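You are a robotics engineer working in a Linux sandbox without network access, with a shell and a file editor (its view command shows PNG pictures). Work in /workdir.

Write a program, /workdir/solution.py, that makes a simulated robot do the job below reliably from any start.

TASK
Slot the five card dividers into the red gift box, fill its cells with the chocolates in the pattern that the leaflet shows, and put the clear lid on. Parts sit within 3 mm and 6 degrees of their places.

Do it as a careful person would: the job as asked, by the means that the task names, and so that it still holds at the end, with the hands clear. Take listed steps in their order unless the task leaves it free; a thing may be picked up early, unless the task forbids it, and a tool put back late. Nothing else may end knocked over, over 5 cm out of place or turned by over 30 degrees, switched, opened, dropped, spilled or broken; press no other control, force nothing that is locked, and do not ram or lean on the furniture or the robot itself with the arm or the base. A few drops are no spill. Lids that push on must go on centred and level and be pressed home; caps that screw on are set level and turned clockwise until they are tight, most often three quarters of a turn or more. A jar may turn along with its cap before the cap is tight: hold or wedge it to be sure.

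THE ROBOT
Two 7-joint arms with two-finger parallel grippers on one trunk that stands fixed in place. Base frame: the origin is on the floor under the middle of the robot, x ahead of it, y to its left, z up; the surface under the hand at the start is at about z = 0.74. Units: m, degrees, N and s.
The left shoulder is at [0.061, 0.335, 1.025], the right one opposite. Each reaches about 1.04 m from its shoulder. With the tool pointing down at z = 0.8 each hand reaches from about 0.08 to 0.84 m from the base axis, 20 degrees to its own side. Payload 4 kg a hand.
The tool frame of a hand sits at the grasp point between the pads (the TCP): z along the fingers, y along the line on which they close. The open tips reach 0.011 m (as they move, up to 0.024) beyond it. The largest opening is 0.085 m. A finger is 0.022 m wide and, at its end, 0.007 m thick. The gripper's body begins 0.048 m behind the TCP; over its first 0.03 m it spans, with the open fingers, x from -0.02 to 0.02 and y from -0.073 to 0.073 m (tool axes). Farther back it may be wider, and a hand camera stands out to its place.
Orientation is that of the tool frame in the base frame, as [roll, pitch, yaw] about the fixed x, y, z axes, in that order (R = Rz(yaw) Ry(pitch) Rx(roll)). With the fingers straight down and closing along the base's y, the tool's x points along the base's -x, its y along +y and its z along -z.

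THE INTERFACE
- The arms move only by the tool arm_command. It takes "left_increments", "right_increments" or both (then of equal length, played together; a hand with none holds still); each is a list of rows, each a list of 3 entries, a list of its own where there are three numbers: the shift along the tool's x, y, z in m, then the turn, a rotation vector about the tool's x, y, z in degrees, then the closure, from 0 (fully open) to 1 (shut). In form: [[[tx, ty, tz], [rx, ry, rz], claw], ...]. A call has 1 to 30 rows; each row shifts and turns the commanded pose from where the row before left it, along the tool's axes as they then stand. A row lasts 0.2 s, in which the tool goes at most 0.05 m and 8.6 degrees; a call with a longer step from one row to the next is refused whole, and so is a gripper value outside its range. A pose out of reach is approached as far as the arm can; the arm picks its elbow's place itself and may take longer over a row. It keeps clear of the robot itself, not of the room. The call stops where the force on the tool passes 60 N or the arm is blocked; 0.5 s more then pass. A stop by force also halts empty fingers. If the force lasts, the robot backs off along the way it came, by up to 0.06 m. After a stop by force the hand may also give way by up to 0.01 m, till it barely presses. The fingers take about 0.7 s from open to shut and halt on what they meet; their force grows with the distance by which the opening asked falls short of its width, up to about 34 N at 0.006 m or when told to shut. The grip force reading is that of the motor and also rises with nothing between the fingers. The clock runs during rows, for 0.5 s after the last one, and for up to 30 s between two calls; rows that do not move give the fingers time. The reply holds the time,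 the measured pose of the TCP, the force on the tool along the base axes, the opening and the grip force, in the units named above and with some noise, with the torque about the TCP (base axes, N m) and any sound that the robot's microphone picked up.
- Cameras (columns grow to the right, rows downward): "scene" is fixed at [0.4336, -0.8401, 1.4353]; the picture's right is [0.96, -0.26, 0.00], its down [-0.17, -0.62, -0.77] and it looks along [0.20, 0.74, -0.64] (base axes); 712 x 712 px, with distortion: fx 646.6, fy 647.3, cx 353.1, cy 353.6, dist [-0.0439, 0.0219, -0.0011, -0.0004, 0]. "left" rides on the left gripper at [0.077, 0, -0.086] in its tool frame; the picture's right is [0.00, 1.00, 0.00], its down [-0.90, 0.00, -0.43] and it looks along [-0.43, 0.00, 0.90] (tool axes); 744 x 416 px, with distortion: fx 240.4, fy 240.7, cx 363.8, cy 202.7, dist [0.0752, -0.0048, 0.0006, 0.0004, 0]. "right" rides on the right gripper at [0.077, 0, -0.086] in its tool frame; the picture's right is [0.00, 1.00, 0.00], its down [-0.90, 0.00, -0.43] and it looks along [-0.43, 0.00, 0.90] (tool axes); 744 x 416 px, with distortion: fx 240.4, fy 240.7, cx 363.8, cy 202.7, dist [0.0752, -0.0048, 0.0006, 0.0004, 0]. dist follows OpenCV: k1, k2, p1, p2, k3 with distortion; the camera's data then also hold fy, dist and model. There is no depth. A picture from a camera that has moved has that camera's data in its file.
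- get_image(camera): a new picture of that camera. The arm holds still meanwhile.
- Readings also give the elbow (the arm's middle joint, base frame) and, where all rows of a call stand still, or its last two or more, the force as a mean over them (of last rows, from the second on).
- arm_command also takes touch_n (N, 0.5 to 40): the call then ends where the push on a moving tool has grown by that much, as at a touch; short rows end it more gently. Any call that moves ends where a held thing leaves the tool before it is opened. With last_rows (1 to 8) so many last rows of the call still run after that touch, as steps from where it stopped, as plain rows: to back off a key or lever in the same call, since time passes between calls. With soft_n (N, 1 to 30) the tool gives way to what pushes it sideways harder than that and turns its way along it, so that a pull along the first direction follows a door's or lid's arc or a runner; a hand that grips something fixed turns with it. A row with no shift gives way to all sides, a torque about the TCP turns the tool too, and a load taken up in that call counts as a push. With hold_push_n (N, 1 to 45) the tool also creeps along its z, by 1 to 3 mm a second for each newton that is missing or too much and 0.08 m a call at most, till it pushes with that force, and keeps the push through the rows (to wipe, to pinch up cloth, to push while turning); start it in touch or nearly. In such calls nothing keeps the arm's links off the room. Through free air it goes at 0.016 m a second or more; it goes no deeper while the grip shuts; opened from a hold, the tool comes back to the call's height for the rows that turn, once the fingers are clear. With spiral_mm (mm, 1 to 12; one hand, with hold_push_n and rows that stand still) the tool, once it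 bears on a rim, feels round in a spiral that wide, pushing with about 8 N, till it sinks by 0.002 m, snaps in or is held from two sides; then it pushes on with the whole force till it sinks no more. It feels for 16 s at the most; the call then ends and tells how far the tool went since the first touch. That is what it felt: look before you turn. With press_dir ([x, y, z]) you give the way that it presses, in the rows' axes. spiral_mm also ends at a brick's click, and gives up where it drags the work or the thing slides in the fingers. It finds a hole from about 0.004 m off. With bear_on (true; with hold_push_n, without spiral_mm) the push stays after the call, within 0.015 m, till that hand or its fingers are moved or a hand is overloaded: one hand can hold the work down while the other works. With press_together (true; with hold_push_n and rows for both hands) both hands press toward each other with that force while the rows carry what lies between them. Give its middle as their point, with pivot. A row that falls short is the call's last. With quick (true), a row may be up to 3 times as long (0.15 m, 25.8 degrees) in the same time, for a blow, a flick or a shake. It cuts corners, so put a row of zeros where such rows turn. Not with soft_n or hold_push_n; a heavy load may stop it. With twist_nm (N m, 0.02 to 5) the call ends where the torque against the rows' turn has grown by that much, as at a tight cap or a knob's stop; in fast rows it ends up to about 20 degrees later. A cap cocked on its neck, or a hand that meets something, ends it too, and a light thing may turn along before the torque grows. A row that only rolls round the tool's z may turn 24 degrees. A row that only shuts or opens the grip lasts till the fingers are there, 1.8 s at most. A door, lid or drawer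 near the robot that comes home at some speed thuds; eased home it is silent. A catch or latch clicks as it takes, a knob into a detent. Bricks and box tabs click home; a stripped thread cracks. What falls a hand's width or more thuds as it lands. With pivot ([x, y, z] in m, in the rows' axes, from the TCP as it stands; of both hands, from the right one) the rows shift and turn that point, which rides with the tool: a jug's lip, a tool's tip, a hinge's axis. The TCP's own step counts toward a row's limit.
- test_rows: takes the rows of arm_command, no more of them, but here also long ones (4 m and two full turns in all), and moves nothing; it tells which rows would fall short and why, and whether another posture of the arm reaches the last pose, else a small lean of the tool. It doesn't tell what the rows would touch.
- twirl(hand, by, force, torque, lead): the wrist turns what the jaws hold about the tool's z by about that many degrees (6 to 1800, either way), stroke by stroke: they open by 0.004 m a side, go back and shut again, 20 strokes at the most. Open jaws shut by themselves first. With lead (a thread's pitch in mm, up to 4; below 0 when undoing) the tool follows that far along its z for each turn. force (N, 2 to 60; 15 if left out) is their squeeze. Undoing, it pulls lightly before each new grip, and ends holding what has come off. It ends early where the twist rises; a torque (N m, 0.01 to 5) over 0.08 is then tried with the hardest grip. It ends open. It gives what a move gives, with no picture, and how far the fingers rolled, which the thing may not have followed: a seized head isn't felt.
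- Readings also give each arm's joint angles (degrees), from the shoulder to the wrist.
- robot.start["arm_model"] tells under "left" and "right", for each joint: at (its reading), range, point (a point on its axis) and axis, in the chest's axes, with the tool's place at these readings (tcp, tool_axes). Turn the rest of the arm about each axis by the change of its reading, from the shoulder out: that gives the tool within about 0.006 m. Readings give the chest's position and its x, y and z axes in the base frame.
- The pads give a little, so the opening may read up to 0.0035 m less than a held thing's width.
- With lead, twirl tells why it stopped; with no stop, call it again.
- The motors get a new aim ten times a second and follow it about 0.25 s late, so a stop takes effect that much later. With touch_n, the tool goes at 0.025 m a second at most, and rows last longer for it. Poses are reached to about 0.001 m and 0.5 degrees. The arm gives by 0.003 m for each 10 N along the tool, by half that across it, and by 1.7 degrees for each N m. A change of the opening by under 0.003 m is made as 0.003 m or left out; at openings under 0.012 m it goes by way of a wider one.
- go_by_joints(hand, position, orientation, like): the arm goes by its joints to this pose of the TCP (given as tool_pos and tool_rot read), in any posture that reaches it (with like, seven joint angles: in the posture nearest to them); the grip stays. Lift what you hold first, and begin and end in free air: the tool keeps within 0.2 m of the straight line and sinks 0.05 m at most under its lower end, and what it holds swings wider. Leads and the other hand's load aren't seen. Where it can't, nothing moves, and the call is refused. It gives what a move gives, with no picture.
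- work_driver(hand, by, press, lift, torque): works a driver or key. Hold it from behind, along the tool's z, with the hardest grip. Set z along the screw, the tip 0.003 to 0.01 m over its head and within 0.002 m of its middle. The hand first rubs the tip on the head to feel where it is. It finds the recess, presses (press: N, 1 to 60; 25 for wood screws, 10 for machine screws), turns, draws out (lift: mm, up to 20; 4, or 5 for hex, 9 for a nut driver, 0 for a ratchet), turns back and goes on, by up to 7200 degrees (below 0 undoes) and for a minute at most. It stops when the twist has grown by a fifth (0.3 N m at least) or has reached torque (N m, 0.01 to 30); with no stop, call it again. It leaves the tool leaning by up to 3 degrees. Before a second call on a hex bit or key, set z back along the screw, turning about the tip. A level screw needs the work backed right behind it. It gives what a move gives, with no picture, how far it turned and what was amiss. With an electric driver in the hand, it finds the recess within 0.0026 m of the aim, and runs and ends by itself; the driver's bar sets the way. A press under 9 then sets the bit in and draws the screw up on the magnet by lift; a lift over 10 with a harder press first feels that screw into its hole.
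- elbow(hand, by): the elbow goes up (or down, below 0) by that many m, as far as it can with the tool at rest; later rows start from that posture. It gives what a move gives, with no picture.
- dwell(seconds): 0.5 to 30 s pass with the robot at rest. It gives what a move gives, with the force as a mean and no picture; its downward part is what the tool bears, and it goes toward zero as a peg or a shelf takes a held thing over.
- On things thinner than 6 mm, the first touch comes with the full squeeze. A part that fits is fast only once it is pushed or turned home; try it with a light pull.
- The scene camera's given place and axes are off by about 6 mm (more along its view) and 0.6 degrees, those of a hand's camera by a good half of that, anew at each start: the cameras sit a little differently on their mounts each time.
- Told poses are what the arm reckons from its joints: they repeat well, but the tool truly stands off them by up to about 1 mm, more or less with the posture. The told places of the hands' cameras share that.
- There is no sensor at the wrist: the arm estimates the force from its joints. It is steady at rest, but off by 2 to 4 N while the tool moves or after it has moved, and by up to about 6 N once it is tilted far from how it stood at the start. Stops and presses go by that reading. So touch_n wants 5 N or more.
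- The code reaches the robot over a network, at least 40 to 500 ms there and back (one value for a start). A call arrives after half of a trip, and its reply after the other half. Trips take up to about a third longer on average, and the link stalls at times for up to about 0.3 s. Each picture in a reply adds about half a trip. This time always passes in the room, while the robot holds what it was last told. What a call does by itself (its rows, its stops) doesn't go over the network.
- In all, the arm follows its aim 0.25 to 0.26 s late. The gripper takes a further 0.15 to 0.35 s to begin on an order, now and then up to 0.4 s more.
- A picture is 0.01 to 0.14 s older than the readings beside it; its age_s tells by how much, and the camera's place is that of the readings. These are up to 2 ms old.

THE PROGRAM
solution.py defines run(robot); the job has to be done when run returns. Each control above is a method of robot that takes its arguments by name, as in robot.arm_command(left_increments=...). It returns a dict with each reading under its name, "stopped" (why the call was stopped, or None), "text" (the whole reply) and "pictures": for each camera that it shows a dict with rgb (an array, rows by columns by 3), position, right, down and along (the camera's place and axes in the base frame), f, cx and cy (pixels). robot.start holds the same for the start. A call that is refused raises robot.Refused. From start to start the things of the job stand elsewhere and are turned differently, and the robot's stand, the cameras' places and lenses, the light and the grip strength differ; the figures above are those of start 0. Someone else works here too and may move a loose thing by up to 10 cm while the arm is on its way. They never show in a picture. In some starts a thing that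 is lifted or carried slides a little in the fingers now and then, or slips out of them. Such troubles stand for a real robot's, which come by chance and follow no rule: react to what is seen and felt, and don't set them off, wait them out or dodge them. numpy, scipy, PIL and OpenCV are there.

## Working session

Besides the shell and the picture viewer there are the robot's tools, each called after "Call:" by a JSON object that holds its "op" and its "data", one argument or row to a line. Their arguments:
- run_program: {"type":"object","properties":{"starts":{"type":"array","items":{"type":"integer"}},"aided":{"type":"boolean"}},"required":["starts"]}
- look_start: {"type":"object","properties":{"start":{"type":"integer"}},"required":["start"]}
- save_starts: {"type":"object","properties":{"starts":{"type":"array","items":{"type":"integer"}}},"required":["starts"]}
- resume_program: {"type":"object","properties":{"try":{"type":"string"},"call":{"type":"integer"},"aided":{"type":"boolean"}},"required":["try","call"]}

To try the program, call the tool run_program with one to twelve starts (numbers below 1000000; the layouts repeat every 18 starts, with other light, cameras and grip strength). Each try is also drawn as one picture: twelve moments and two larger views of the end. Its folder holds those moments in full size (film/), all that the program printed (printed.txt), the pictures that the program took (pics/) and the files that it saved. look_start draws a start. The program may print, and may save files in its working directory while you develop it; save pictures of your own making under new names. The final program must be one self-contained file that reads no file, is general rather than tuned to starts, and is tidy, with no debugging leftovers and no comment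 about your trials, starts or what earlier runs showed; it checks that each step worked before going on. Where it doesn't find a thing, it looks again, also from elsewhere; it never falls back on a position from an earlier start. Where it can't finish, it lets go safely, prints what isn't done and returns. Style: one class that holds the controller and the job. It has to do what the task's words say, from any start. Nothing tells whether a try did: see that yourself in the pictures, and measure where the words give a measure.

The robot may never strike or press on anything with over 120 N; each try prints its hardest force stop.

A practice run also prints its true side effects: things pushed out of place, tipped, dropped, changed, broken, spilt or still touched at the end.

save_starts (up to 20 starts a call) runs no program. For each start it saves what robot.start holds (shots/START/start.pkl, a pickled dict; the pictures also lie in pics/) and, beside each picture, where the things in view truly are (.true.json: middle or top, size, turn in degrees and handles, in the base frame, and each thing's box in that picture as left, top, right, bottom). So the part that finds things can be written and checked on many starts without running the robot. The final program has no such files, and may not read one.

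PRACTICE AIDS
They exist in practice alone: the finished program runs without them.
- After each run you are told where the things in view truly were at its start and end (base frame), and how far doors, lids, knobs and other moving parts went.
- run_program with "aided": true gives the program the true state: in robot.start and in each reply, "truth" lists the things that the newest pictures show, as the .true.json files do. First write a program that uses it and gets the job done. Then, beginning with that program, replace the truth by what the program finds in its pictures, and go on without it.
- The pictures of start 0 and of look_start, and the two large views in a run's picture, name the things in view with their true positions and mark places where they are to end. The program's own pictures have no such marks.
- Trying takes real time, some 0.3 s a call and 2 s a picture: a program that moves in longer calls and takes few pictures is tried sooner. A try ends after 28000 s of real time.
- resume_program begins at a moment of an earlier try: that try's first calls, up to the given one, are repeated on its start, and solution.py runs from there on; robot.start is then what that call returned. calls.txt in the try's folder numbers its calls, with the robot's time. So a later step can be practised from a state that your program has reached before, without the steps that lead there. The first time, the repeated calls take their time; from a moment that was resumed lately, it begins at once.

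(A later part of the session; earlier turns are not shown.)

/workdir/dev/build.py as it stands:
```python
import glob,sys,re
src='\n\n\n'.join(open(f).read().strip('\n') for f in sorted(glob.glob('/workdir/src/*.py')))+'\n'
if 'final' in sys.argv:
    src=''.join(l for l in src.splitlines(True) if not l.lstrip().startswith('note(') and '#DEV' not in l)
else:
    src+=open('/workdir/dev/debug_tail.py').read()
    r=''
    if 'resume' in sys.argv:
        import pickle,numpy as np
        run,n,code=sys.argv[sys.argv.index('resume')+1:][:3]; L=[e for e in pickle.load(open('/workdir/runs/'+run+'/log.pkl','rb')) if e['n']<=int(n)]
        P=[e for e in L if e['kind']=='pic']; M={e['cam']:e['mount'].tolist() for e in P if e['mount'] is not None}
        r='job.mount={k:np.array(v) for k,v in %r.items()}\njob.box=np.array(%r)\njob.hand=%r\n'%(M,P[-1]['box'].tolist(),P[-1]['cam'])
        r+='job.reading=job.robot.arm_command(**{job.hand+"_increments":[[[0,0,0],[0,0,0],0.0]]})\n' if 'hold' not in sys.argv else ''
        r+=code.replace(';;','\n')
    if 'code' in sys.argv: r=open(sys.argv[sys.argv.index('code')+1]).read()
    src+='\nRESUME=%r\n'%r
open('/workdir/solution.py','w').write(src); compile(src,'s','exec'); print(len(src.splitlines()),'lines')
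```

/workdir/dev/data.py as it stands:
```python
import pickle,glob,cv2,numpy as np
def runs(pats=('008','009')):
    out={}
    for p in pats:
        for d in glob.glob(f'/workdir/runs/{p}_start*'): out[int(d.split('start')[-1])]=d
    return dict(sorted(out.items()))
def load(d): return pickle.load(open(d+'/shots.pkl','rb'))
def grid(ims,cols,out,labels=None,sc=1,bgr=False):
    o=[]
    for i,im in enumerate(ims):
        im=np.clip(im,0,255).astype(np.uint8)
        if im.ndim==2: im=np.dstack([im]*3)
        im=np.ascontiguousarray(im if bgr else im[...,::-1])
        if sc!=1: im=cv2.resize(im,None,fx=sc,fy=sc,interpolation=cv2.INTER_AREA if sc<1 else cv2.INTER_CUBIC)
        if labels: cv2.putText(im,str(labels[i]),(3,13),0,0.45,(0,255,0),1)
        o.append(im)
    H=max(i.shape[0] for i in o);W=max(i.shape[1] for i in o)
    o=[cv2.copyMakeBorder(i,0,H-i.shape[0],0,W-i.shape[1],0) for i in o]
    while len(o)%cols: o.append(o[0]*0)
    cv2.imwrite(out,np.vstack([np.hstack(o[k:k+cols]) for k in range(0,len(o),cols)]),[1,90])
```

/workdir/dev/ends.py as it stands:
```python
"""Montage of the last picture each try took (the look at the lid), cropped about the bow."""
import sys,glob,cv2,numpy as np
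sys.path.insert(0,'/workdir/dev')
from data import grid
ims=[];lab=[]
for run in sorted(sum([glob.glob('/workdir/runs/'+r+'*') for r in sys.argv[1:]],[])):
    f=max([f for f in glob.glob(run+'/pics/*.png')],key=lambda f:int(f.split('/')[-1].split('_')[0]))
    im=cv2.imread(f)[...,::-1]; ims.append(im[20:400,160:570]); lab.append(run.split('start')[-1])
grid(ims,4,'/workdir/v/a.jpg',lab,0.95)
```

Call:
{"op": "run_program", "data": {
  "starts": [1008,1009,1010,1011,1012,1013,1014,1015,1016,1017,1018,1019]
}}

```text
start 1008: the program ran to its end; ended at 977 s after 701 calls; force stops 0; side effects: none; picture: runs/044_start1008/film.png
truly, at the start (base frame, m): red gift box middle [0.578, 0.036, 0.751], turned 180.0 degrees; long card divider middle [0.621, 0.327, 0.756], turned -98.0 degrees; long card divider middle [0.558, 0.335, 0.756], turned -98.0 degrees; short card divider middle [0.494, 0.344, 0.756], turned -98.0 degrees; short card divider middle [0.526, 0.34, 0.756], turned -98.0 degrees; short card divider middle [0.589, 0.331, 0.756], turned -98.0 degrees; dark chocolate middle [0.464, -0.36, 0.752], turned 159.0 degrees; dark chocolate middle [0.599, -0.319, 0.764], turned 15.0 degrees; dark chocolate middle [0.741, -0.057, 0.752], turned 70.0 degrees; dark chocolate middle [0.636, -0.22, 0.764], turned 30.0 degrees; raspberry chocolate middle [0.659, -0.368, 0.751], turned -161.0 degrees; raspberry chocolate middle [0.739, -0.319, 0.751], turned -47.0 degrees; raspberry chocolate middle [0.602, -0.398, 0.751], turned 58.0 degrees; raspberry chocolate middle [0.521, -0.313, 0.763], turned -77.0 degrees; white truffle middle [0.759, -0.172, 0.752], turned -136.0 degrees; white truffle middle [0.537, -0.409, 0.752], turned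 -176.0 degrees
truly, at the end (base frame, m): red gift box middle [0.579, 0.037, 0.751], turned 180.0 degrees; long card divider middle [0.579, 0.017, 0.752], turned 180.0 degrees; long card divider middle [0.578, 0.057, 0.752], turned 180.0 degrees; short card divider middle [0.538, 0.038, 0.752], turned -89.0 degrees; short card divider middle [0.619, 0.037, 0.752], turned -88.0 degrees; short card divider middle [0.579, 0.037, 0.752], turned -88.0 degrees; dark chocolate middle [0.519, 0.076, 0.756], turned 134.0 degrees; dark chocolate middle [0.598, 0.038, 0.756], turned 7.0 degrees; dark chocolate middle [0.558, 0.036, 0.756], turned 59.0 degrees; dark chocolate middle [0.639, -0.004, 0.756], turned 30.0 degrees; raspberry chocolate middle [0.518, 0.036, 0.755], turned 149.0 degrees; raspberry chocolate middle [0.599, -0.004, 0.755], turned -71.0 degrees; raspberry chocolate middle [0.638, 0.036, 0.755], turned 120.0 degrees; raspberry chocolate middle [0.558, 0.076, 0.755], turned -87.0 degrees; white truffle middle [0.558, -0.003, 0.756], turned -162.0 degrees; white truffle middle [0.598, 0.077, 0.756], turned 142.0 degrees

start 1009: the program ran to its end; ended at 868 s after 594 calls; force stops 0; side effects: none; picture: runs/044_start1009/film.png
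truly, at the start (base frame, m): red gift box middle [0.614, 0.083, 0.751], turned 51.0 degrees; long card divider middle [0.801, 0.337, 0.756], turned -108.0 degrees; long card divider middle [0.74, 0.357, 0.756], turned -108.0 degrees; short card divider middle [0.679, 0.377, 0.756], turned -108.0 degrees; short card divider middle [0.71, 0.367, 0.756], turned -108.0 degrees; short card divider middle [0.77, 0.347, 0.756], turned -108.0 degrees; dark chocolate middle [0.61, -0.15, 0.764], turned -55.0 degrees; dark chocolate middle [0.728, -0.352, 0.752], turned 116.0 degrees; dark chocolate middle [0.54, -0.242, 0.752], turned 12.0 degrees; dark chocolate middle [0.764, 0.0, 0.752], turned -151.0 degrees; raspberry chocolate middle [0.533, -0.178, 0.751], turned 125.0 degrees; raspberry chocolate middle [0.786, -0.174, 0.751], turned 44.0 degrees; raspberry chocolate middle [0.677, -0.142, 0.763], turned -47.0 degrees; raspberry chocolate middle [0.784, -0.09, 0.751], turned -169.0 degrees; white truffle middle [0.677, -0.353, 0.753], turned -117.0 degrees; white truffle middle [0.599, -0.231, 0.764], turned -78.0 degrees
truly, at the end (base frame, m): red gift box middle [0.615, 0.083, 0.751], turned 51.0 degrees; long card divider middle [0.631, 0.071, 0.752], turned -129.0 degrees; long card divider middle [0.6, 0.096, 0.752], turned -129.0 degrees; short card divider middle [0.615, 0.084, 0.752], turned -38.0 degrees; short card divider middle [0.641, 0.115, 0.752], turned -38.0 degrees; short card divider middle [0.59, 0.052, 0.752], turned -39.0 degrees; dark chocolate middle [0.683, 0.105, 0.756], turned -61.0 degrees; dark chocolate middle [0.628, 0.099, 0.756], turned 111.0 degrees; dark chocolate middle [0.547, 0.061, 0.756], turned -7.0 degrees; dark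 chocolate middle [0.601, 0.069, 0.756], turned -162.0 degrees; raspberry chocolate middle [0.578, 0.036, 0.755], turned 119.0 degrees; raspberry chocolate middle [0.651, 0.129, 0.755], turned 42.0 degrees; raspberry chocolate middle [0.571, 0.093, 0.755], turned -49.0 degrees; raspberry chocolate middle [0.658, 0.073, 0.755], turned -173.0 degrees; white truffle middle [0.634, 0.042, 0.756], turned 107.0 degrees; white truffle middle [0.597, 0.123, 0.756], turned -80.0 degrees

start 1010: the program ran to its end; ended at 969 s after 584 calls; force stops 0; side effects: none; picture: runs/044_start1010/film.png
truly, at the start (base frame, m): red gift box middle [0.643, 0.061, 0.751], turned 1.0 degrees; long card divider middle [0.681, 0.295, 0.756], turned -69.0 degrees; long card divider middle [0.621, 0.272, 0.756], turned -69.0 degrees; short card divider middle [0.562, 0.249, 0.756], turned -69.0 degrees; short card divider middle [0.592, 0.261, 0.756], turned -69.0 degrees; short card divider middle [0.651, 0.284, 0.756], turned -69.0 degrees; dark chocolate middle [0.491, 0.06, 0.752], turned 150.0 degrees; dark chocolate middle [0.502, -0.178, 0.752], turned 83.0 degrees; dark chocolate middle [0.678, -0.257, 0.764], turned -107.0 degrees; dark chocolate middle [0.506, 0.013, 0.752], turned -95.0 degrees; raspberry chocolate middle [0.548, -0.328, 0.751], turned -180.0 degrees; raspberry chocolate middle [0.645, -0.311, 0.763], turned -64.0 degrees; raspberry chocolate middle [0.658, -0.066, 0.753], turned -2.0 degrees; raspberry chocolate middle [0.789, -0.272, 0.751], turned -175.0 degrees; white truffle middle [0.724, -0.079, 0.752], turned 44.0 degrees; white truffle middle [0.781, -0.05, 0.752], turned 42.0 degrees
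truly, at the end (base frame, m): red gift box middle [0.644, 0.06, 0.751], turned 1.0 degrees; long card divider middle [0.644, 0.04, 0.752], turned 1.0 degrees; long card divider middle [0.644, 0.08, 0.752], turned 1.0 degrees; short card divider middle [0.684, 0.06, 0.752], turned -89.0 degrees; short card divider middle [0.644, 0.06, 0.752], turned -89.0 degrees; short card divider middle [0.604, 0.06, 0.752], turned -90.0 degrees; dark chocolate middle [0.703, 0.02, 0.756], turned 150.0 degrees; dark chocolate middle [0.584, 0.098, 0.756], turned 62.0 degrees; dark chocolate middle [0.663, 0.06, 0.756], turned -172.0 degrees; dark chocolate middle [0.623, 0.059, 0.756], turned -89.0 degrees; raspberry chocolate middle [0.583, 0.059, 0.755], turned -179.0 degrees; raspberry chocolate middle [0.704, 0.06, 0.755], turned -68.0 degrees; raspberry chocolate middle [0.623, 0.1, 0.755], turned -95.0 degrees; raspberry chocolate middle [0.665, 0.019, 0.755], turned 142.0 degrees; white truffle middle [0.663, 0.099, 0.756], turned -2.0 degrees; white truffle middle [0.624, 0.022, 0.756], turned 63.0 degrees

start 1011: the program ran to its end; ended at 1109 s after 752 calls; force stops 0; side effects: none; picture: runs/044_start1011/film.png
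truly, at the start (base frame, m): red gift box middle [0.625, 0.086, 0.751], turned -91.0 degrees; long card divider middle [0.607, 0.351, 0.756], turned -93.0 degrees; long card divider middle [0.544, 0.354, 0.756], turned -93.0 degrees; short card divider middle [0.48, 0.358, 0.756], turned -93.0 degrees; short card divider middle [0.512, 0.356, 0.756], turned -93.0 degrees; short card divider middle [0.576, 0.352, 0.756], turned -93.0 degrees; dark chocolate middle [0.531, -0.323, 0.752], turned 61.0 degrees; dark chocolate middle [0.549, -0.11, 0.752], turned 143.0 degrees; dark chocolate middle [0.614, 0.209, 0.752], turned 6.0 degrees; dark chocolate middle [0.787, -0.159, 0.752], turned 14.0 degrees; raspberry chocolate middle [0.506, 0.062, 0.751], turned 128.0 degrees; raspberry chocolate middle [0.578, -0.052, 0.763], turned 55.0 degrees; raspberry chocolate middle [0.746, -0.258, 0.763], turned 82.0 degrees; raspberry chocolate middle [0.534, -0.234, 0.751], turned 92.0 degrees; white truffle middle [0.807, -0.041, 0.752], turned -107.0 degrees; white truffle middle [0.713, -0.092, 0.764], turned -85.0 degrees
truly, at the end (base frame, m): red gift box middle [0.625, 0.086, 0.751], turned -91.0 degrees; long card divider middle [0.605, 0.086, 0.752], turned -90.0 degrees; long card divider middle [0.645, 0.086, 0.752], turned -91.0 degrees; short card divider middle [0.625, 0.046, 0.752], turned 179.0 degrees; short card divider middle [0.625, 0.086, 0.752], turned 180.0 degrees; short card divider middle [0.626, 0.127, 0.752], turned 180.0 degrees; dark chocolate middle [0.585, 0.027, 0.756], turned 33.0 degrees; dark chocolate middle [0.626, 0.105, 0.756], turned -175.0 degrees; dark chocolate middle [0.626, 0.065, 0.756], turned -7.0 degrees; dark chocolate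 middle [0.666, 0.146, 0.756], turned 61.0 degrees; raspberry chocolate middle [0.666, 0.106, 0.755], turned 148.0 degrees; raspberry chocolate middle [0.625, 0.026, 0.755], turned 60.0 degrees; raspberry chocolate middle [0.625, 0.147, 0.755], turned 93.0 degrees; raspberry chocolate middle [0.584, 0.067, 0.755], turned 91.0 degrees; white truffle middle [0.664, 0.067, 0.756], turned -77.0 degrees; white truffle middle [0.585, 0.106, 0.756], turned -112.0 degrees

start 1012: the program ran to its end; ended at 796 s after 565 calls; force stops 0; side effects: none; picture: runs/044_start1012/film.png
truly, at the start (base frame, m): red gift box middle [0.584, 0.142, 0.751], turned -89.0 degrees; long card divider middle [0.656, 0.358, 0.756], turned -74.0 degrees; long card divider middle [0.594, 0.341, 0.756], turned -74.0 degrees; short card divider middle [0.533, 0.323, 0.756], turned -74.0 degrees; short card divider middle [0.564, 0.332, 0.756], turned -74.0 degrees; short card divider middle [0.625, 0.349, 0.756], turned -74.0 degrees; dark chocolate middle [0.443, -0.071, 0.752], turned 41.0 degrees; dark chocolate middle [0.583, -0.093, 0.764], turned -108.0 degrees; dark chocolate middle [0.459, 0.223, 0.752], turned -5.0 degrees; dark chocolate middle [0.449, 0.053, 0.752], turned -159.0 degrees; raspberry chocolate middle [0.456, -0.003, 0.751], turned 87.0 degrees; raspberry chocolate middle [0.637, -0.21, 0.763], turned -71.0 degrees; raspberry chocolate middle [0.508, -0.3, 0.751], turned -129.0 degrees; raspberry chocolate middle [0.539, -0.23, 0.763], turned -81.0 degrees; white truffle middle [0.737, -0.095, 0.752], turned -43.0 degrees; white truffle middle [0.508, -0.158, 0.764], turned 65.0 degrees
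truly, at the end (base frame, m): red gift box middle [0.585, 0.142, 0.751], turned -89.0 degrees; long card divider middle [0.605, 0.143, 0.752], turned -89.0 degrees; long card divider middle [0.565, 0.141, 0.752], turned -89.0 degrees; short card divider middle [0.585, 0.142, 0.752], turned 3.0 degrees; short card divider middle [0.584, 0.182, 0.752], turned 1.0 degrees; short card divider middle [0.585, 0.102, 0.752], turned 2.0 degrees; dark chocolate middle [0.546, 0.08, 0.756], turned 18.0 degrees; dark chocolate middle [0.584, 0.162, 0.756], turned -179.0 degrees; dark chocolate middle [0.624, 0.203, 0.756], turned 25.0 degrees; dark chocolate middle [0.586, 0.121, 0.756], turned -146.0 degrees; raspberry chocolate middle [0.545, 0.121, 0.755], turned 87.0 degrees; raspberry chocolate middle [0.583, 0.202, 0.755], turned -31.0 degrees; raspberry chocolate middle [0.625, 0.163, 0.755], turned -147.0 degrees; raspberry chocolate middle [0.585, 0.081, 0.755], turned -93.0 degrees; white truffle middle [0.626, 0.122, 0.756], turned 29.0 degrees; white truffle middle [0.545, 0.161, 0.756], turned 61.0 degrees

start 1013: the program ran to its end; ended at 785 s after 582 calls; force stops 0; side effects: none; picture: runs/044_start1013/film.png
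truly, at the start (base frame, m): red gift box middle [0.508, 0.084, 0.751], turned 135.0 degrees; long card divider middle [0.786, 0.298, 0.756], turned -57.0 degrees; long card divider middle [0.732, 0.264, 0.756], turned -57.0 degrees; short card divider middle [0.678, 0.229, 0.756], turned -57.0 degrees; short card divider middle [0.705, 0.247, 0.756], turned -57.0 degrees; short card divider middle [0.759, 0.281, 0.756], turned -57.0 degrees; dark chocolate middle [0.659, -0.17, 0.764], turned 141.0 degrees; dark chocolate middle [0.486, -0.199, 0.752], turned 105.0 degrees; dark chocolate middle [0.575, -0.177, 0.764], turned -92.0 degrees; dark chocolate middle [0.709, -0.447, 0.752], turned 5.0 degrees; raspberry chocolate middle [0.543, -0.308, 0.751], turned 64.0 degrees; raspberry chocolate middle [0.795, -0.436, 0.751], turned 159.0 degrees; raspberry chocolate middle [0.816, -0.163, 0.751], turned 112.0 degrees; raspberry chocolate middle [0.722, -0.349, 0.763], turned 108.0 degrees; white truffle middle [0.804, -0.292, 0.752], turned -124.0 degrees; white truffle middle [0.794, -0.384, 0.752], turned -146.0 degrees
truly, at the end (base frame, m): red gift box middle [0.509, 0.084, 0.751], turned 135.0 degrees; long card divider middle [0.523, 0.098, 0.752], turned -45.0 degrees; long card divider middle [0.494, 0.07, 0.752], turned -45.0 degrees; short card divider middle [0.508, 0.084, 0.752], turned -136.0 degrees; short card divider middle [0.48, 0.112, 0.752], turned -135.0 degrees; short card divider middle [0.537, 0.056, 0.752], turned -134.0 degrees; dark chocolate middle [0.493, 0.153, 0.756], turned -179.0 degrees; dark chocolate middle [0.493, 0.096, 0.756], turned 104.0 degrees; dark chocolate middle [0.522, 0.07, 0.756], turned -104.0 degrees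; dark chocolate middle [0.524, 0.012, 0.756], turned 37.0 degrees; raspberry chocolate middle [0.495, 0.04, 0.755], turned 81.0 degrees; raspberry chocolate middle [0.522, 0.126, 0.755], turned 161.0 degrees; raspberry chocolate middle [0.466, 0.125, 0.755], turned 95.0 degrees; raspberry chocolate middle [0.55, 0.04, 0.755], turned 132.0 degrees; white truffle middle [0.467, 0.071, 0.756], turned -130.0 degrees; white truffle middle [0.55, 0.097, 0.756], turned -144.0 degrees

start 1014: the program ran to its end; ended at 953 s after 604 calls; force stops 0; side effects: none; picture: runs/044_start1014/film.png
truly, at the start (base frame, m): red gift box middle [0.448, 0.066, 0.751], turned -178.0 degrees; long card divider middle [0.59, 0.315, 0.756], turned -120.0 degrees; long card divider middle [0.535, 0.347, 0.756], turned -120.0 degrees; short card divider middle [0.48, 0.379, 0.756], turned -120.0 degrees; short card divider middle [0.507, 0.363, 0.756], turned -120.0 degrees; short card divider middle [0.563, 0.331, 0.756], turned -120.0 degrees; dark chocolate middle [0.686, 0.187, 0.752], turned -87.0 degrees; dark chocolate middle [0.759, -0.351, 0.752], turned 132.0 degrees; dark chocolate middle [0.817, -0.174, 0.752], turned 141.0 degrees; dark chocolate middle [0.819, -0.058, 0.752], turned 78.0 degrees; raspberry chocolate middle [0.837, -0.003, 0.751], turned 91.0 degrees; raspberry chocolate middle [0.758, -0.01, 0.751], turned 159.0 degrees; raspberry chocolate middle [0.504, -0.275, 0.751], turned 91.0 degrees; raspberry chocolate middle [0.501, -0.209, 0.751], turned 6.0 degrees; white truffle middle [0.739, 0.093, 0.752], turned -13.0 degrees; white truffle middle [0.706, -0.082, 0.764], turned -141.0 degrees
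truly, at the end (base frame, m): red gift box middle [0.449, 0.066, 0.751], turned -178.0 degrees; long card divider middle [0.448, 0.086, 0.752], turned -178.0 degrees; long card divider middle [0.449, 0.046, 0.752], turned -178.0 degrees; short card divider middle [0.489, 0.067, 0.752], turned -88.0 degrees; short card divider middle [0.408, 0.064, 0.752], turned -88.0 degrees; short card divider middle [0.449, 0.066, 0.752], turned -88.0 degrees; dark chocolate middle [0.469, 0.065, 0.756], turned -56.0 degrees; dark chocolate middle [0.387, 0.103, 0.756], turned 110.0 degrees; dark chocolate middle [0.509, 0.027, 0.756], turned 125.0 degrees; dark chocolate middle [0.428, 0.066, 0.756], turned 69.0 degrees; raspberry chocolate middle [0.47, 0.026, 0.755], turned 64.0 degrees; raspberry chocolate middle [0.509, 0.067, 0.755], turned -178.0 degrees; raspberry chocolate middle [0.388, 0.063, 0.755], turned 95.0 degrees; raspberry chocolate middle [0.427, 0.105, 0.755], turned 0.0 degrees; white truffle middle [0.431, 0.025, 0.756], turned 12.0 degrees; white truffle middle [0.467, 0.106, 0.756], turned -150.0 degrees

start 1015: the program ran to its end; ended at 862 s after 616 calls; force stops 0; side effects: none; picture: runs/044_start1015/film.png
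truly, at the start (base frame, m): red gift box middle [0.593, 0.019, 0.751], turned 169.0 degrees; long card divider middle [0.706, 0.334, 0.756], turned -77.0 degrees; long card divider middle [0.644, 0.319, 0.756], turned -77.0 degrees; short card divider middle [0.581, 0.305, 0.756], turned -77.0 degrees; short card divider middle [0.613, 0.312, 0.756], turned -77.0 degrees; short card divider middle [0.675, 0.326, 0.756], turned -77.0 degrees; dark chocolate middle [0.765, -0.11, 0.752], turned -2.0 degrees; dark chocolate middle [0.497, -0.161, 0.752], turned -6.0 degrees; dark chocolate middle [0.605, 0.154, 0.752], turned -12.0 degrees; dark chocolate middle [0.664, -0.155, 0.764], turned -179.0 degrees; raspberry chocolate middle [0.464, -0.286, 0.751], turned 114.0 degrees; raspberry chocolate middle [0.561, -0.242, 0.763], turned -83.0 degrees; raspberry chocolate middle [0.76, -0.299, 0.751], turned 166.0 degrees; raspberry chocolate middle [0.511, -0.375, 0.751], turned -58.0 degrees; white truffle middle [0.668, -0.325, 0.764], turned 167.0 degrees; white truffle middle [0.752, -0.163, 0.752], turned 105.0 degrees
truly, at the end (base frame, m): red gift box middle [0.594, 0.019, 0.751], turned 169.0 degrees; long card divider middle [0.598, 0.038, 0.752], turned -11.0 degrees; long card divider middle [0.59, -0.001, 0.752], turned -11.0 degrees; short card divider middle [0.594, 0.018, 0.752], turned -102.0 degrees; short card divider middle [0.554, 0.026, 0.752], turned -102.0 degrees; short card divider middle [0.634, 0.011, 0.752], turned -103.0 degrees; dark chocolate middle [0.574, 0.022, 0.756], turned 0.0 degrees; dark chocolate middle [0.645, -0.033, 0.756], turned -64.0 degrees; dark chocolate middle [0.544, 0.069, 0.756], turned -5.0 degrees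; dark chocolate middle [0.613, 0.014, 0.756], turned -175.0 degrees; raspberry chocolate middle [0.653, 0.007, 0.755], turned 117.0 degrees; raspberry chocolate middle [0.604, -0.024, 0.755], turned -77.0 degrees; raspberry chocolate middle [0.581, 0.062, 0.755], turned 169.0 degrees; raspberry chocolate middle [0.535, 0.03, 0.755], turned -41.0 degrees; white truffle middle [0.622, 0.055, 0.756], turned 166.0 degrees; white truffle middle [0.566, -0.016, 0.756], turned 109.0 degrees

start 1016: the program ran to its end; ended at 1016 s after 606 calls; force stops 0; side effects: none; picture: runs/044_start1016/film.png
truly, at the start (base frame, m): red gift box middle [0.596, -0.077, 0.751], turned -86.0 degrees; long card divider middle [0.699, 0.245, 0.756], turned -66.0 degrees; long card divider middle [0.64, 0.219, 0.756], turned -66.0 degrees; short card divider middle [0.582, 0.193, 0.756], turned -66.0 degrees; short card divider middle [0.611, 0.206, 0.756], turned -66.0 degrees; short card divider middle [0.67, 0.232, 0.756], turned -66.0 degrees; dark chocolate middle [0.506, -0.391, 0.757], turned -149.0 degrees; dark chocolate middle [0.736, -0.42, 0.752], turned -72.0 degrees; dark chocolate middle [0.472, -0.124, 0.752], turned 51.0 degrees; dark chocolate middle [0.445, -0.39, 0.752], turned 104.0 degrees; raspberry chocolate middle [0.757, -0.357, 0.751], turned 10.0 degrees; raspberry chocolate middle [0.568, -0.466, 0.751], turned -83.0 degrees; raspberry chocolate middle [0.485, -0.212, 0.751], turned -159.0 degrees; raspberry chocolate middle [0.763, -0.119, 0.751], turned -141.0 degrees; white truffle middle [0.496, -0.442, 0.752], turned -64.0 degrees; white truffle middle [0.676, -0.283, 0.764], turned -37.0 degrees
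truly, at the end (base frame, m): red gift box middle [0.596, -0.076, 0.751], turned -86.0 degrees; long card divider middle [0.616, -0.075, 0.752], turned -86.0 degrees; long card divider middle [0.576, -0.077, 0.752], turned -86.0 degrees; short card divider middle [0.599, -0.116, 0.752], turned 3.0 degrees; short card divider middle [0.593, -0.036, 0.752], turned 2.0 degrees; dark chocolate middle [0.561, -0.139, 0.756], turned 171.0 degrees; dark chocolate middle [0.631, -0.014, 0.756], turned -88.0 degrees; dark chocolate middle [0.597, -0.096, 0.756], turned 50.0 degrees; dark chocolate middle [0.594, -0.057, 0.756], turned 101.0 degrees; raspberry chocolate middle [0.635, -0.054, 0.755], turned 3.0 degrees; raspberry chocolate middle [0.592, -0.017, 0.755], turned -122.0 degrees; raspberry chocolate middle [0.558, -0.099, 0.755], turned -159.0 degrees; raspberry chocolate middle [0.6, -0.135, 0.755], turned -148.0 degrees; white truffle middle [0.637, -0.093, 0.756], turned -56.0 degrees; white truffle middle [0.554, -0.06, 0.756], turned -36.0 degrees; gold praline middle [0.64, -0.133, 0.756], turned 60.0 degrees

start 1017: the program ran to its end; ended at 662 s after 513 calls; force stops 0; side effects: none; picture: runs/044_start1017/film.png
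truly, at the start (base frame, m): red gift box middle [0.576, 0.035, 0.751], turned -21.0 degrees; long card divider middle [0.711, 0.265, 0.756], turned -67.0 degrees; long card divider middle [0.652, 0.24, 0.756], turned -67.0 degrees; short card divider middle [0.593, 0.215, 0.756], turned -67.0 degrees; short card divider middle [0.623, 0.227, 0.756], turned -67.0 degrees; short card divider middle [0.681, 0.252, 0.756], turned -67.0 degrees; dark chocolate middle [0.518, -0.419, 0.752], turned -149.0 degrees; dark chocolate middle [0.752, -0.419, 0.752], turned 128.0 degrees; dark chocolate middle [0.793, -0.348, 0.752], turned -137.0 degrees; dark chocolate middle [0.727, -0.191, 0.764], turned 69.0 degrees; raspberry chocolate middle [0.605, -0.286, 0.763], turned -90.0 degrees; raspberry chocolate middle [0.489, -0.217, 0.751], turned 166.0 degrees; raspberry chocolate middle [0.632, -0.13, 0.751], turned -44.0 degrees; raspberry chocolate middle [0.543, -0.17, 0.751], turned -56.0 degrees; white truffle middle [0.693, -0.134, 0.752], turned -12.0 degrees; white truffle middle [0.541, -0.218, 0.752], turned 104.0 degrees
truly, at the end (base frame, m): red gift box middle [0.577, 0.035, 0.751], turned -21.0 degrees; long card divider middle [0.584, 0.054, 0.752], turned -21.0 degrees; long card divider middle [0.57, 0.017, 0.752], turned -21.0 degrees; short card divider middle [0.539, 0.05, 0.752], turned -111.0 degrees; short card divider middle [0.614, 0.021, 0.752], turned -111.0 degrees; dark chocolate middle [0.618, -0.025, 0.756], turned -168.0 degrees; dark chocolate middle [0.558, 0.042, 0.756], turned 126.0 degrees; dark chocolate middle [0.536, 0.095, 0.756], turned -140.0 degrees; dark chocolate middle [0.596, 0.027, 0.756], turned 68.0 degrees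; raspberry chocolate middle [0.572, 0.079, 0.755], turned -79.0 degrees; raspberry chocolate middle [0.581, -0.008, 0.755], turned 168.0 degrees; raspberry chocolate middle [0.521, 0.055, 0.755], turned -22.0 degrees; raspberry chocolate middle [0.633, 0.014, 0.755], turned -51.0 degrees; white truffle middle [0.609, 0.066, 0.756], turned 6.0 degrees; white truffle middle [0.544, 0.005, 0.756], turned 61.0 degrees; gold praline middle [0.647, 0.052, 0.756], turned -51.0 degrees

start 1018: the program ran to its end; ended at 731 s after 542 calls; force stops 0; side effects: none; picture: runs/044_start1018/film.png
truly, at the start (base frame, m): red gift box middle [0.613, 0.145, 0.751], turned 113.0 degrees; long card divider middle [0.703, 0.351, 0.756], turned -116.0 degrees; long card divider middle [0.646, 0.379, 0.756], turned -116.0 degrees; short card divider middle [0.588, 0.407, 0.756], turned -116.0 degrees; short card divider middle [0.617, 0.393, 0.756], turned -116.0 degrees; short card divider middle [0.674, 0.365, 0.756], turned -116.0 degrees; dark chocolate middle [0.482, -0.043, 0.752], turned -64.0 degrees; dark chocolate middle [0.547, -0.176, 0.764], turned 70.0 degrees; dark chocolate middle [0.545, -0.298, 0.752], turned 95.0 degrees; dark chocolate middle [0.442, -0.171, 0.752], turned 21.0 degrees; raspberry chocolate middle [0.688, -0.324, 0.751], turned 30.0 degrees; raspberry chocolate middle [0.453, -0.229, 0.751], turned 50.0 degrees; raspberry chocolate middle [0.451, 0.083, 0.751], turned 72.0 degrees; raspberry chocolate middle [0.63, -0.134, 0.763], turned 47.0 degrees; white truffle middle [0.758, -0.207, 0.752], turned -175.0 degrees; white truffle middle [0.661, -0.224, 0.764], turned 143.0 degrees
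truly, at the end (base frame, m): red gift box middle [0.614, 0.144, 0.751], turned 113.0 degrees; long card divider middle [0.633, 0.152, 0.752], turned -66.0 degrees; long card divider middle [0.596, 0.136, 0.752], turned -66.0 degrees; short card divider middle [0.631, 0.107, 0.752], turned -157.0 degrees; short card divider middle [0.614, 0.144, 0.752], turned -156.0 degrees; short card divider middle [0.598, 0.181, 0.752], turned -157.0 degrees; dark chocolate middle [0.606, 0.162, 0.756], turned -68.0 degrees; dark chocolate middle [0.627, 0.216, 0.756], turned 24.0 degrees; dark chocolate middle [0.601, 0.073, 0.756], turned 84.0 degrees; dark chocolate middle [0.621, 0.126, 0.756], turned 25.0 degrees; raspberry chocolate middle [0.642, 0.178, 0.755], turned -113.0 degrees; raspberry chocolate middle [0.639, 0.09, 0.755], turned 53.0 degrees; raspberry chocolate middle [0.585, 0.111, 0.755], turned 70.0 degrees; raspberry chocolate middle [0.59, 0.199, 0.755], turned 48.0 degrees; white truffle middle [0.568, 0.146, 0.756], turned 166.0 degrees; white truffle middle [0.66, 0.141, 0.756], turned 149.0 degrees

start 1019: the program ran to its end; ended at 767 s after 547 calls; force stops 0; side effects: none; picture: runs/044_start1019/film.png
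truly, at the start (base frame, m): red gift box middle [0.595, 0.063, 0.751], turned 21.0 degrees; long card divider middle [0.718, 0.292, 0.756], turned -95.0 degrees; long card divider middle [0.655, 0.298, 0.756], turned -95.0 degrees; short card divider middle [0.591, 0.304, 0.756], turned -95.0 degrees; short card divider middle [0.623, 0.301, 0.756], turned -95.0 degrees; short card divider middle [0.687, 0.295, 0.756], turned -95.0 degrees; dark chocolate middle [0.491, -0.232, 0.752], turned 71.0 degrees; dark chocolate middle [0.437, 0.03, 0.752], turned -158.0 degrees; dark chocolate middle [0.615, -0.323, 0.764], turned -116.0 degrees; dark chocolate middle [0.447, -0.136, 0.752], turned -27.0 degrees; raspberry chocolate middle [0.544, -0.088, 0.756], turned 166.0 degrees; raspberry chocolate middle [0.656, -0.417, 0.751], turned 176.0 degrees; raspberry chocolate middle [0.757, -0.243, 0.751], turned -78.0 degrees; raspberry chocolate middle [0.583, -0.409, 0.751], turned -27.0 degrees; white truffle middle [0.665, -0.068, 0.752], turned -166.0 degrees; white truffle middle [0.493, -0.3, 0.752], turned -8.0 degrees
truly, at the end (base frame, m): red gift box middle [0.595, 0.064, 0.751], turned 21.0 degrees; long card divider middle [0.602, 0.045, 0.752], turned -159.0 degrees; long card divider middle [0.588, 0.082, 0.752], turned -159.0 degrees; short card divider middle [0.595, 0.063, 0.752], turned -69.0 degrees; short card divider middle [0.633, 0.078, 0.752], turned -68.0 degrees; short card divider middle [0.557, 0.05, 0.752], turned -69.0 degrees; dark chocolate middle [0.613, 0.069, 0.756], turned 67.0 degrees; dark chocolate middle [0.666, 0.048, 0.756], turned 159.0 degrees; dark chocolate middle [0.576, 0.055, 0.756], turned -123.0 degrees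; dark chocolate middle [0.525, 0.079, 0.756], turned -20.0 degrees; raspberry chocolate middle [0.563, 0.094, 0.755], turned -160.0 degrees; raspberry chocolate middle [0.628, 0.033, 0.755], turned 140.0 degrees; raspberry chocolate middle [0.538, 0.042, 0.755], turned -82.0 degrees; raspberry chocolate middle [0.652, 0.084, 0.755], turned 25.0 degrees; white truffle middle [0.6, 0.108, 0.756], turned 178.0 degrees; white truffle middle [0.591, 0.018, 0.756], turned -37.0 degrees
```

```bash
cd /workdir/dev; python ends.py 044; cat ../runs/044*/printed.txt | head; ls ../runs/044_start1016 ../runs/044_start1016/film; grep -c "held thing" ../runs/044*/calls.txt; head -3 ../runs/044_start1016/calls.txt
```

```text
../runs/044_start1016:
calls.txt
film
film.png
pics
printed.txt
solution.py

../runs/044_start1016/film:
00_0s.png
01_40s.png
02_76s.png
03_118s.png
04_167s.png
05_238s.png
06_335s.png
07_471s.png
08_652s.png
09_767s.png
10_896s.png
11_1016s.png
../runs/044_start1008/calls.txt:0
../runs/044_start1009/calls.txt:0
../runs/044_start1010/calls.txt:0
../runs/044_start1011/calls.txt:0
../runs/044_start1012/calls.txt:0
../runs/044_start1013/calls.txt:0
../runs/044_start1014/calls.txt:0
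../runs/044_start1015/calls.txt:0
../runs/044_start1016/calls.txt:0
../runs/044_start1017/calls.txt:0
../runs/044_start1018/calls.txt:0
../runs/044_start1019/calls.txt:0
1 5.6 s arm_command
2 6.9 s arm_command
3 7.3 s get_image
```

View /workdir/v/a.jpg

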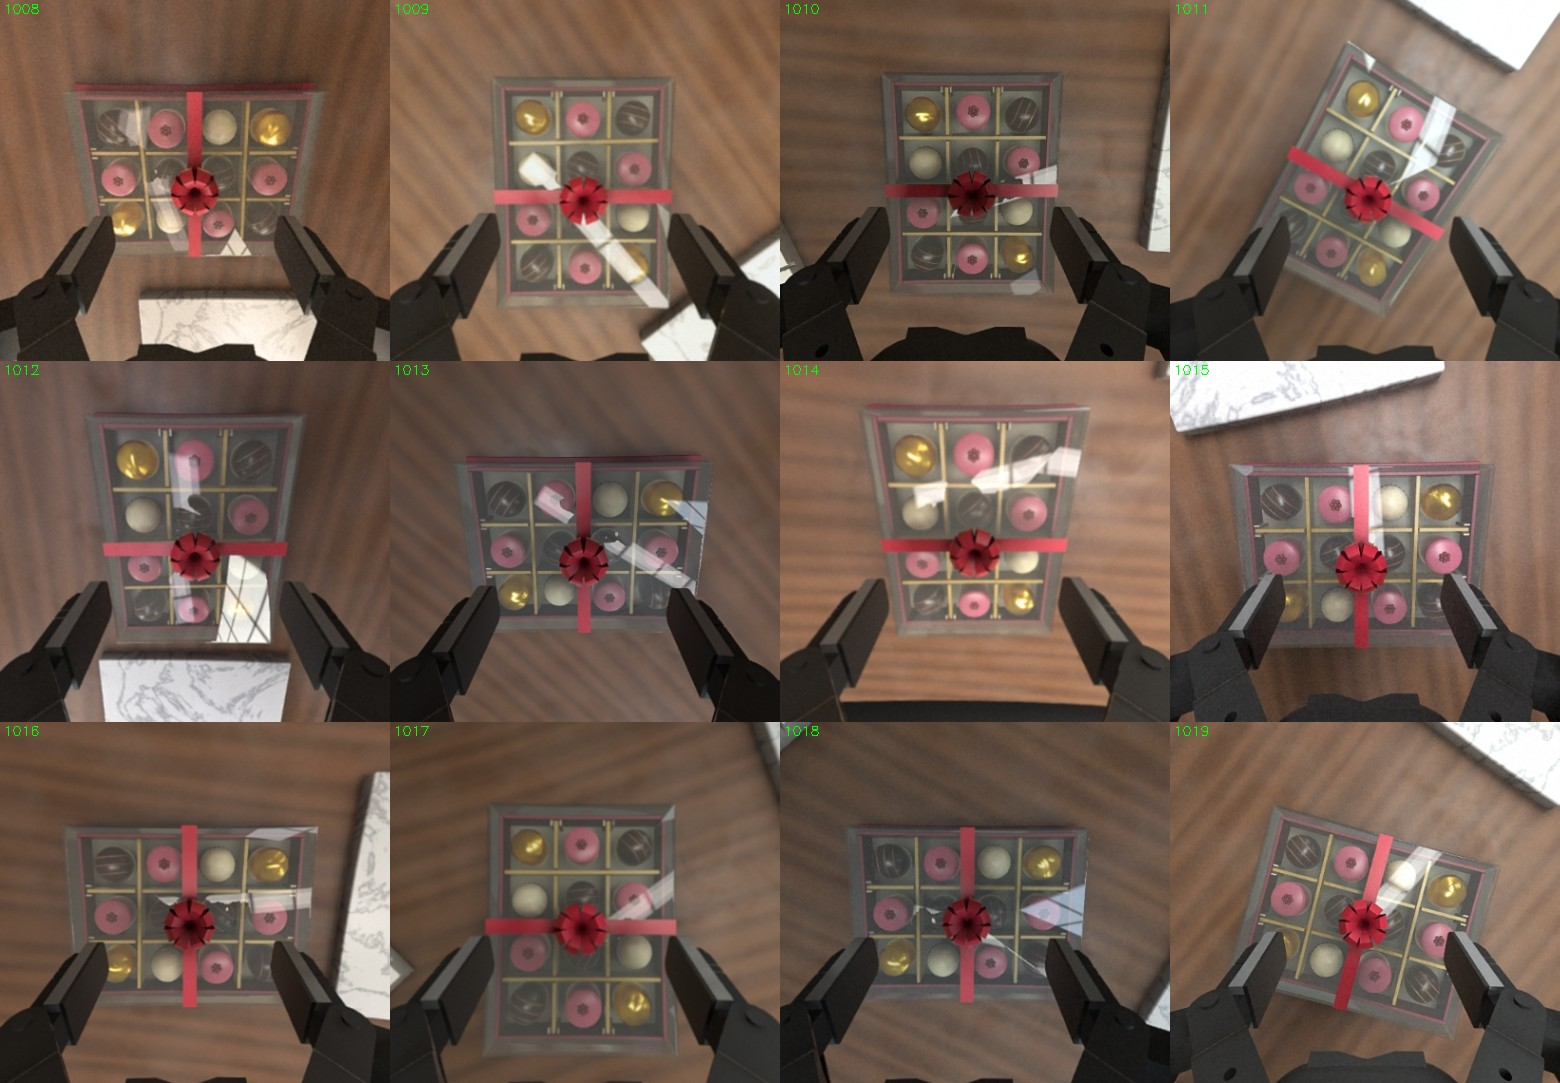

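View /workdir/runs/044_start1016/film.png

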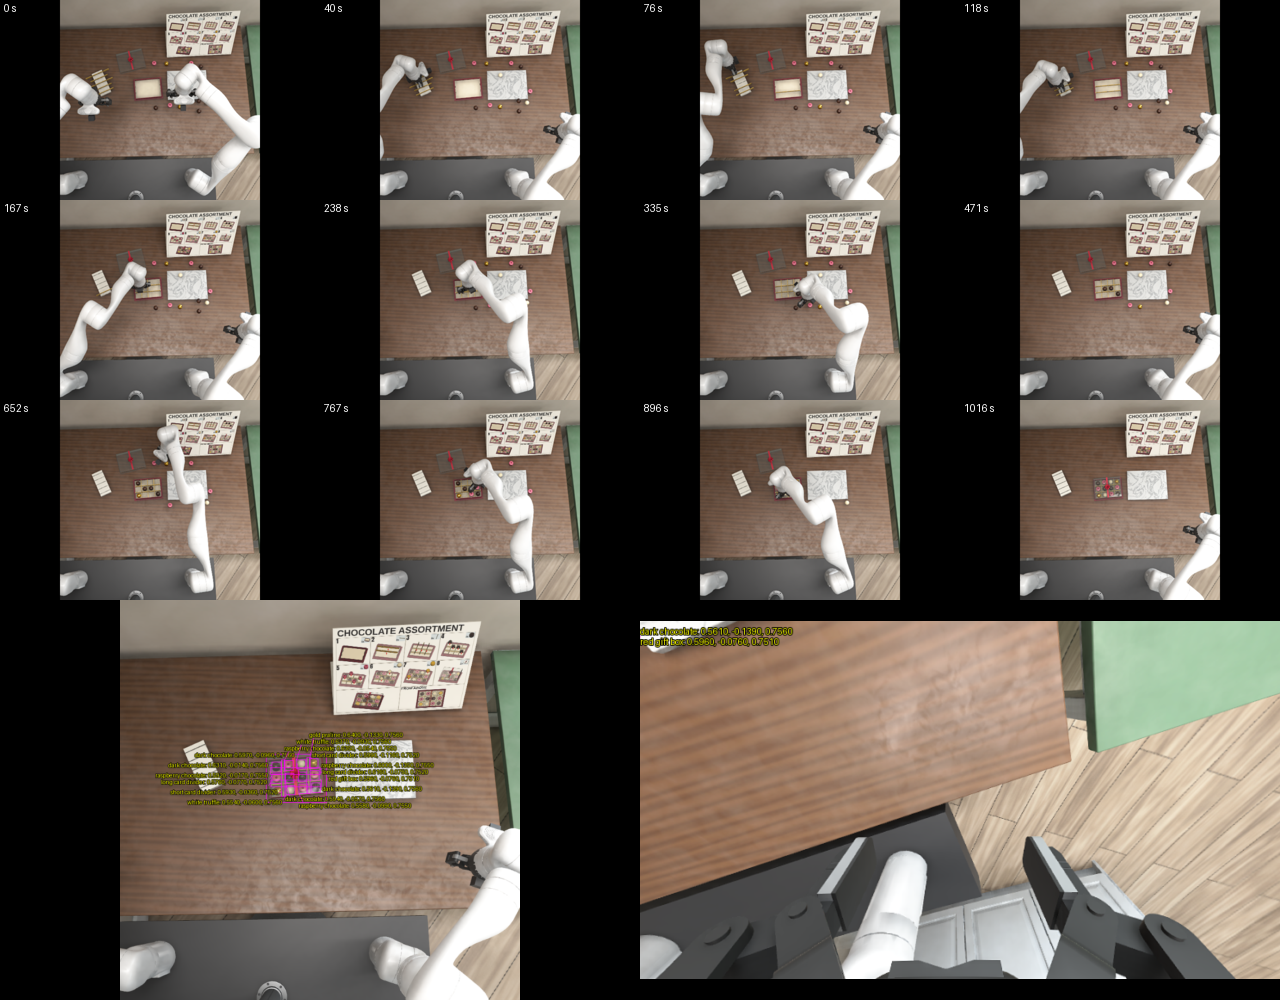

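```bash
cd /workdir; python dev/build.py; cat dev/rep.py; cat dev/debug_tail.py
```

```text
1761 lines
"""Short report of what was out of the ordinary in runs."""
import sys,pickle,numpy as np,glob
for run in sorted(sum([glob.glob('/workdir/runs/'+r+'*') for r in sys.argv[1:]],[])):
    L=[e for e in pickle.load(open(run+'/log.pkl','rb'))]; N=[e for e in L if e['kind']=='note']; print('==',run.split('/')[-1])
    first=[];rel=False;final={};out=[]
    for e in N:
        a=e['args']; k=a[0]; odd=False
        if k in('STOPPED','TEXT','touch','stage','JOINTS','REFUSED','NOTFOUND','centre','fallen','edges','meeting'): odd=True
        if k=='FAILED': out.append('%d FAILED %s'%(e['n'],' | '.join(l.strip().split(' in ')[-1] for l in a[1].splitlines() if 'File' in l or 'Error' in l)))
        if k.startswith('END'): out.append(e['line'])
        if k=='seat': odd=abs(a[2]-(0 if a[1]=='lid' else 7))>1.5
        if k=='pressed': odd=abs(a[2])>1
        if k in('stray','edge height'): odd=True
        if k=='bite': odd=a[2]<1
        if k=='held': odd=a[2] is None or np.abs(a[2]).max()>2 or (a[3] and abs(a[4])>6.5)
        if k=='lying': odd=a[2] is None
        if k=='after': odd=a[2] is None or np.abs(a[2]).max()>2 or a[4]>5.5
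        if k=='examine': odd=a[4][2]<0.99 and a[5]>0.15
        if k=='gripped': odd=not 23.5<a[1]<28.5
        if k=='grip': odd=len(a)<2 or a[1]>4.5
        if k=='release': rel=True
        if k=='cell':
            ok=a[3] and a[3][0]==a[2] and a[3][1]; odd=(a[3] is not None or rel) and not ok or ok and np.linalg.norm(a[4])>2.4
            if ok: final[a[1]]=np.linalg.norm(a[4])
            if ok and rel: first.append('%s%.1f'%(a[2][0],np.linalg.norm(a[4])))
            rel=False
        if k=='TEXT' and sum('TEXT' in o for o in out)>2: odd=False
        if odd: out.append('%d %s'%(e['n'],e['line'][:130]))
    print('\n'.join(out if len(out)<26 else out[:22]+['...']+out[-3:])); print('drops',' '.join(first),'| pushes',sum(e['args'][0]=='pushed' for e in N),'| worst final %.1f'%max(final.values(),default=0),'| surveys',sum(e.get('tag')=='survey' for e in L)//3)


# ================================================================ development only
import pickle, time, traceback
LOG = []
class Tap:
    def __init__(s, robot):
        s.r = robot; s.start = robot.start; s.Refused = robot.Refused; s.n = 0; s.last = robot.start
    def slim(s, d): return {k: v for k, v in d.items() if k not in ('pictures', 'text', 'arm_model')}
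    def inject(s, kw):
        import sys
        j = JOB[0]; key = j.hand + '_increments'; rows = kw[key]
        names = []; f = sys._getframe(1)
        while f: names.append(f.f_code.co_name); f = f.f_back
        if not INJECT or 'touch_n' in kw or not any(n in names for n in INJECT['within']) or not j.holds(float(j.read('opening'))): return None
        if not INJECT['width'][0] < j.read('opening') < INJECT['width'][1]: return None
        if not hasattr(s, 'rng'): s.rng = np.random.default_rng(int(abs(s.start['left_tool_pos'][0]) * 1e6)); s.fuse = {}
        k = INJECT['key'](j)
        if k not in s.fuse: s.fuse[k] = s.rng.uniform(*INJECT['fuse']) if s.rng.random() < INJECT['p'] or k in INJECT.get('always', []) else 1e9
        for i, row in enumerate(rows):
            s.fuse[k] -= np.linalg.norm(row[0])
            if s.fuse[k] < 0:
                s.fuse[k] = 1e9; claw = row[2]; wide = max(0.0, min(claw - 0.2, 0.8))
                rows = rows[:max(i - 1, 0)] + [[a, b, wide] for a, b, _ in rows[max(i - 1, 0):i + 2]] + [[[0, 0, 0], [0, 0, 0], wide]] * 3 + [[[0, 0, 0], [0, 0, 0], claw]] * 4
                if len(rows) > 30: s.r.arm_command(**{key: rows[:-20]}); s.n += 1; rows = rows[-20:]
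                r = dict(s.r.arm_command(**{key: rows})); r['stopped'] = 'INJECTED: the held thing left the tool'
                return r
    def arm_command(s, **kw):
        r = s.inject(kw) or s.r.arm_command(**kw); s.n += 1; s.last = r
        LOG.append(dict(n=s.n, kind='arm', opts={k: v for k, v in kw.items() if 'incr' not in k}, reading=s.slim(r)))
        if r['stopped'] and 'changed by as much' not in r['stopped']: note('STOPPED', r['stopped'][:200])
        for line in r['text'].splitlines():
            if 'sound' in line.lower() or 'heard' in line.lower() or 'short' in line.lower(): note('TEXT', line[:160])
        return r
    def go_by_joints(s, **kw):
        try: r = s.r.go_by_joints(**kw)
        except s.Refused as e: note('REFUSED', str(e)[:300]); raise
        s.n += 1; s.last = r
        LOG.append(dict(n=s.n, kind='arm', opts=kw, reading=s.slim(r))); note('JOINTS', r['stopped'], np.array(r[kw['hand'] + '_joint angles']), r['t'])
        return r
    def get_image(s, camera):
        r = s.r.get_image(camera=camera); s.n += 1
        import sys
        f = sys._getframe(2)
        LOG.append(dict(n=s.n, kind='pic', cam=camera, tag=f.f_code.co_name, truth=r.get('truth'), last=s.slim(s.last), mount=JOB[0].mount.get(camera), box=None if JOB[0].box is None else JOB[0].box.copy(),
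                        **{k: v for k, v in r['pictures'][camera].items() if k != 'rgb'}))
        return r
JOB = []
INJECT = None
def note(*a):
    np.set_printoptions(suppress=True, linewidth=200)
    f = lambda x: (np.round(x, 3 if np.abs(x).min() < 1 and np.abs(x).max() < 1.5 else 1).tolist() if isinstance(x, (np.ndarray, float)) else x)
    line = ' '.join(str(f(x)) for x in a); n = JOB[0].robot.n
    LOG.append(dict(n=n, kind='note', args=a, line=line))
    with open('notes.txt', 'a') as o: o.write('%d %s\n' % (n, line))
def run(robot):
    JOB.append(GiftBoxJob(Tap(robot)))
    try:
        if RESUME: globals()['job'] = JOB[0]; exec(RESUME, globals())
        else: JOB[0].work()
    except Exception as e:
        note('FAILED', traceback.format_exc()); print('FAILED', repr(e))
    finally:
        note('END t=%.0f cpu=%.0f' % (JOB[0].reading['t'], time.process_time()))
        pickle.dump(LOG, open('log.pkl', 'wb'))
```

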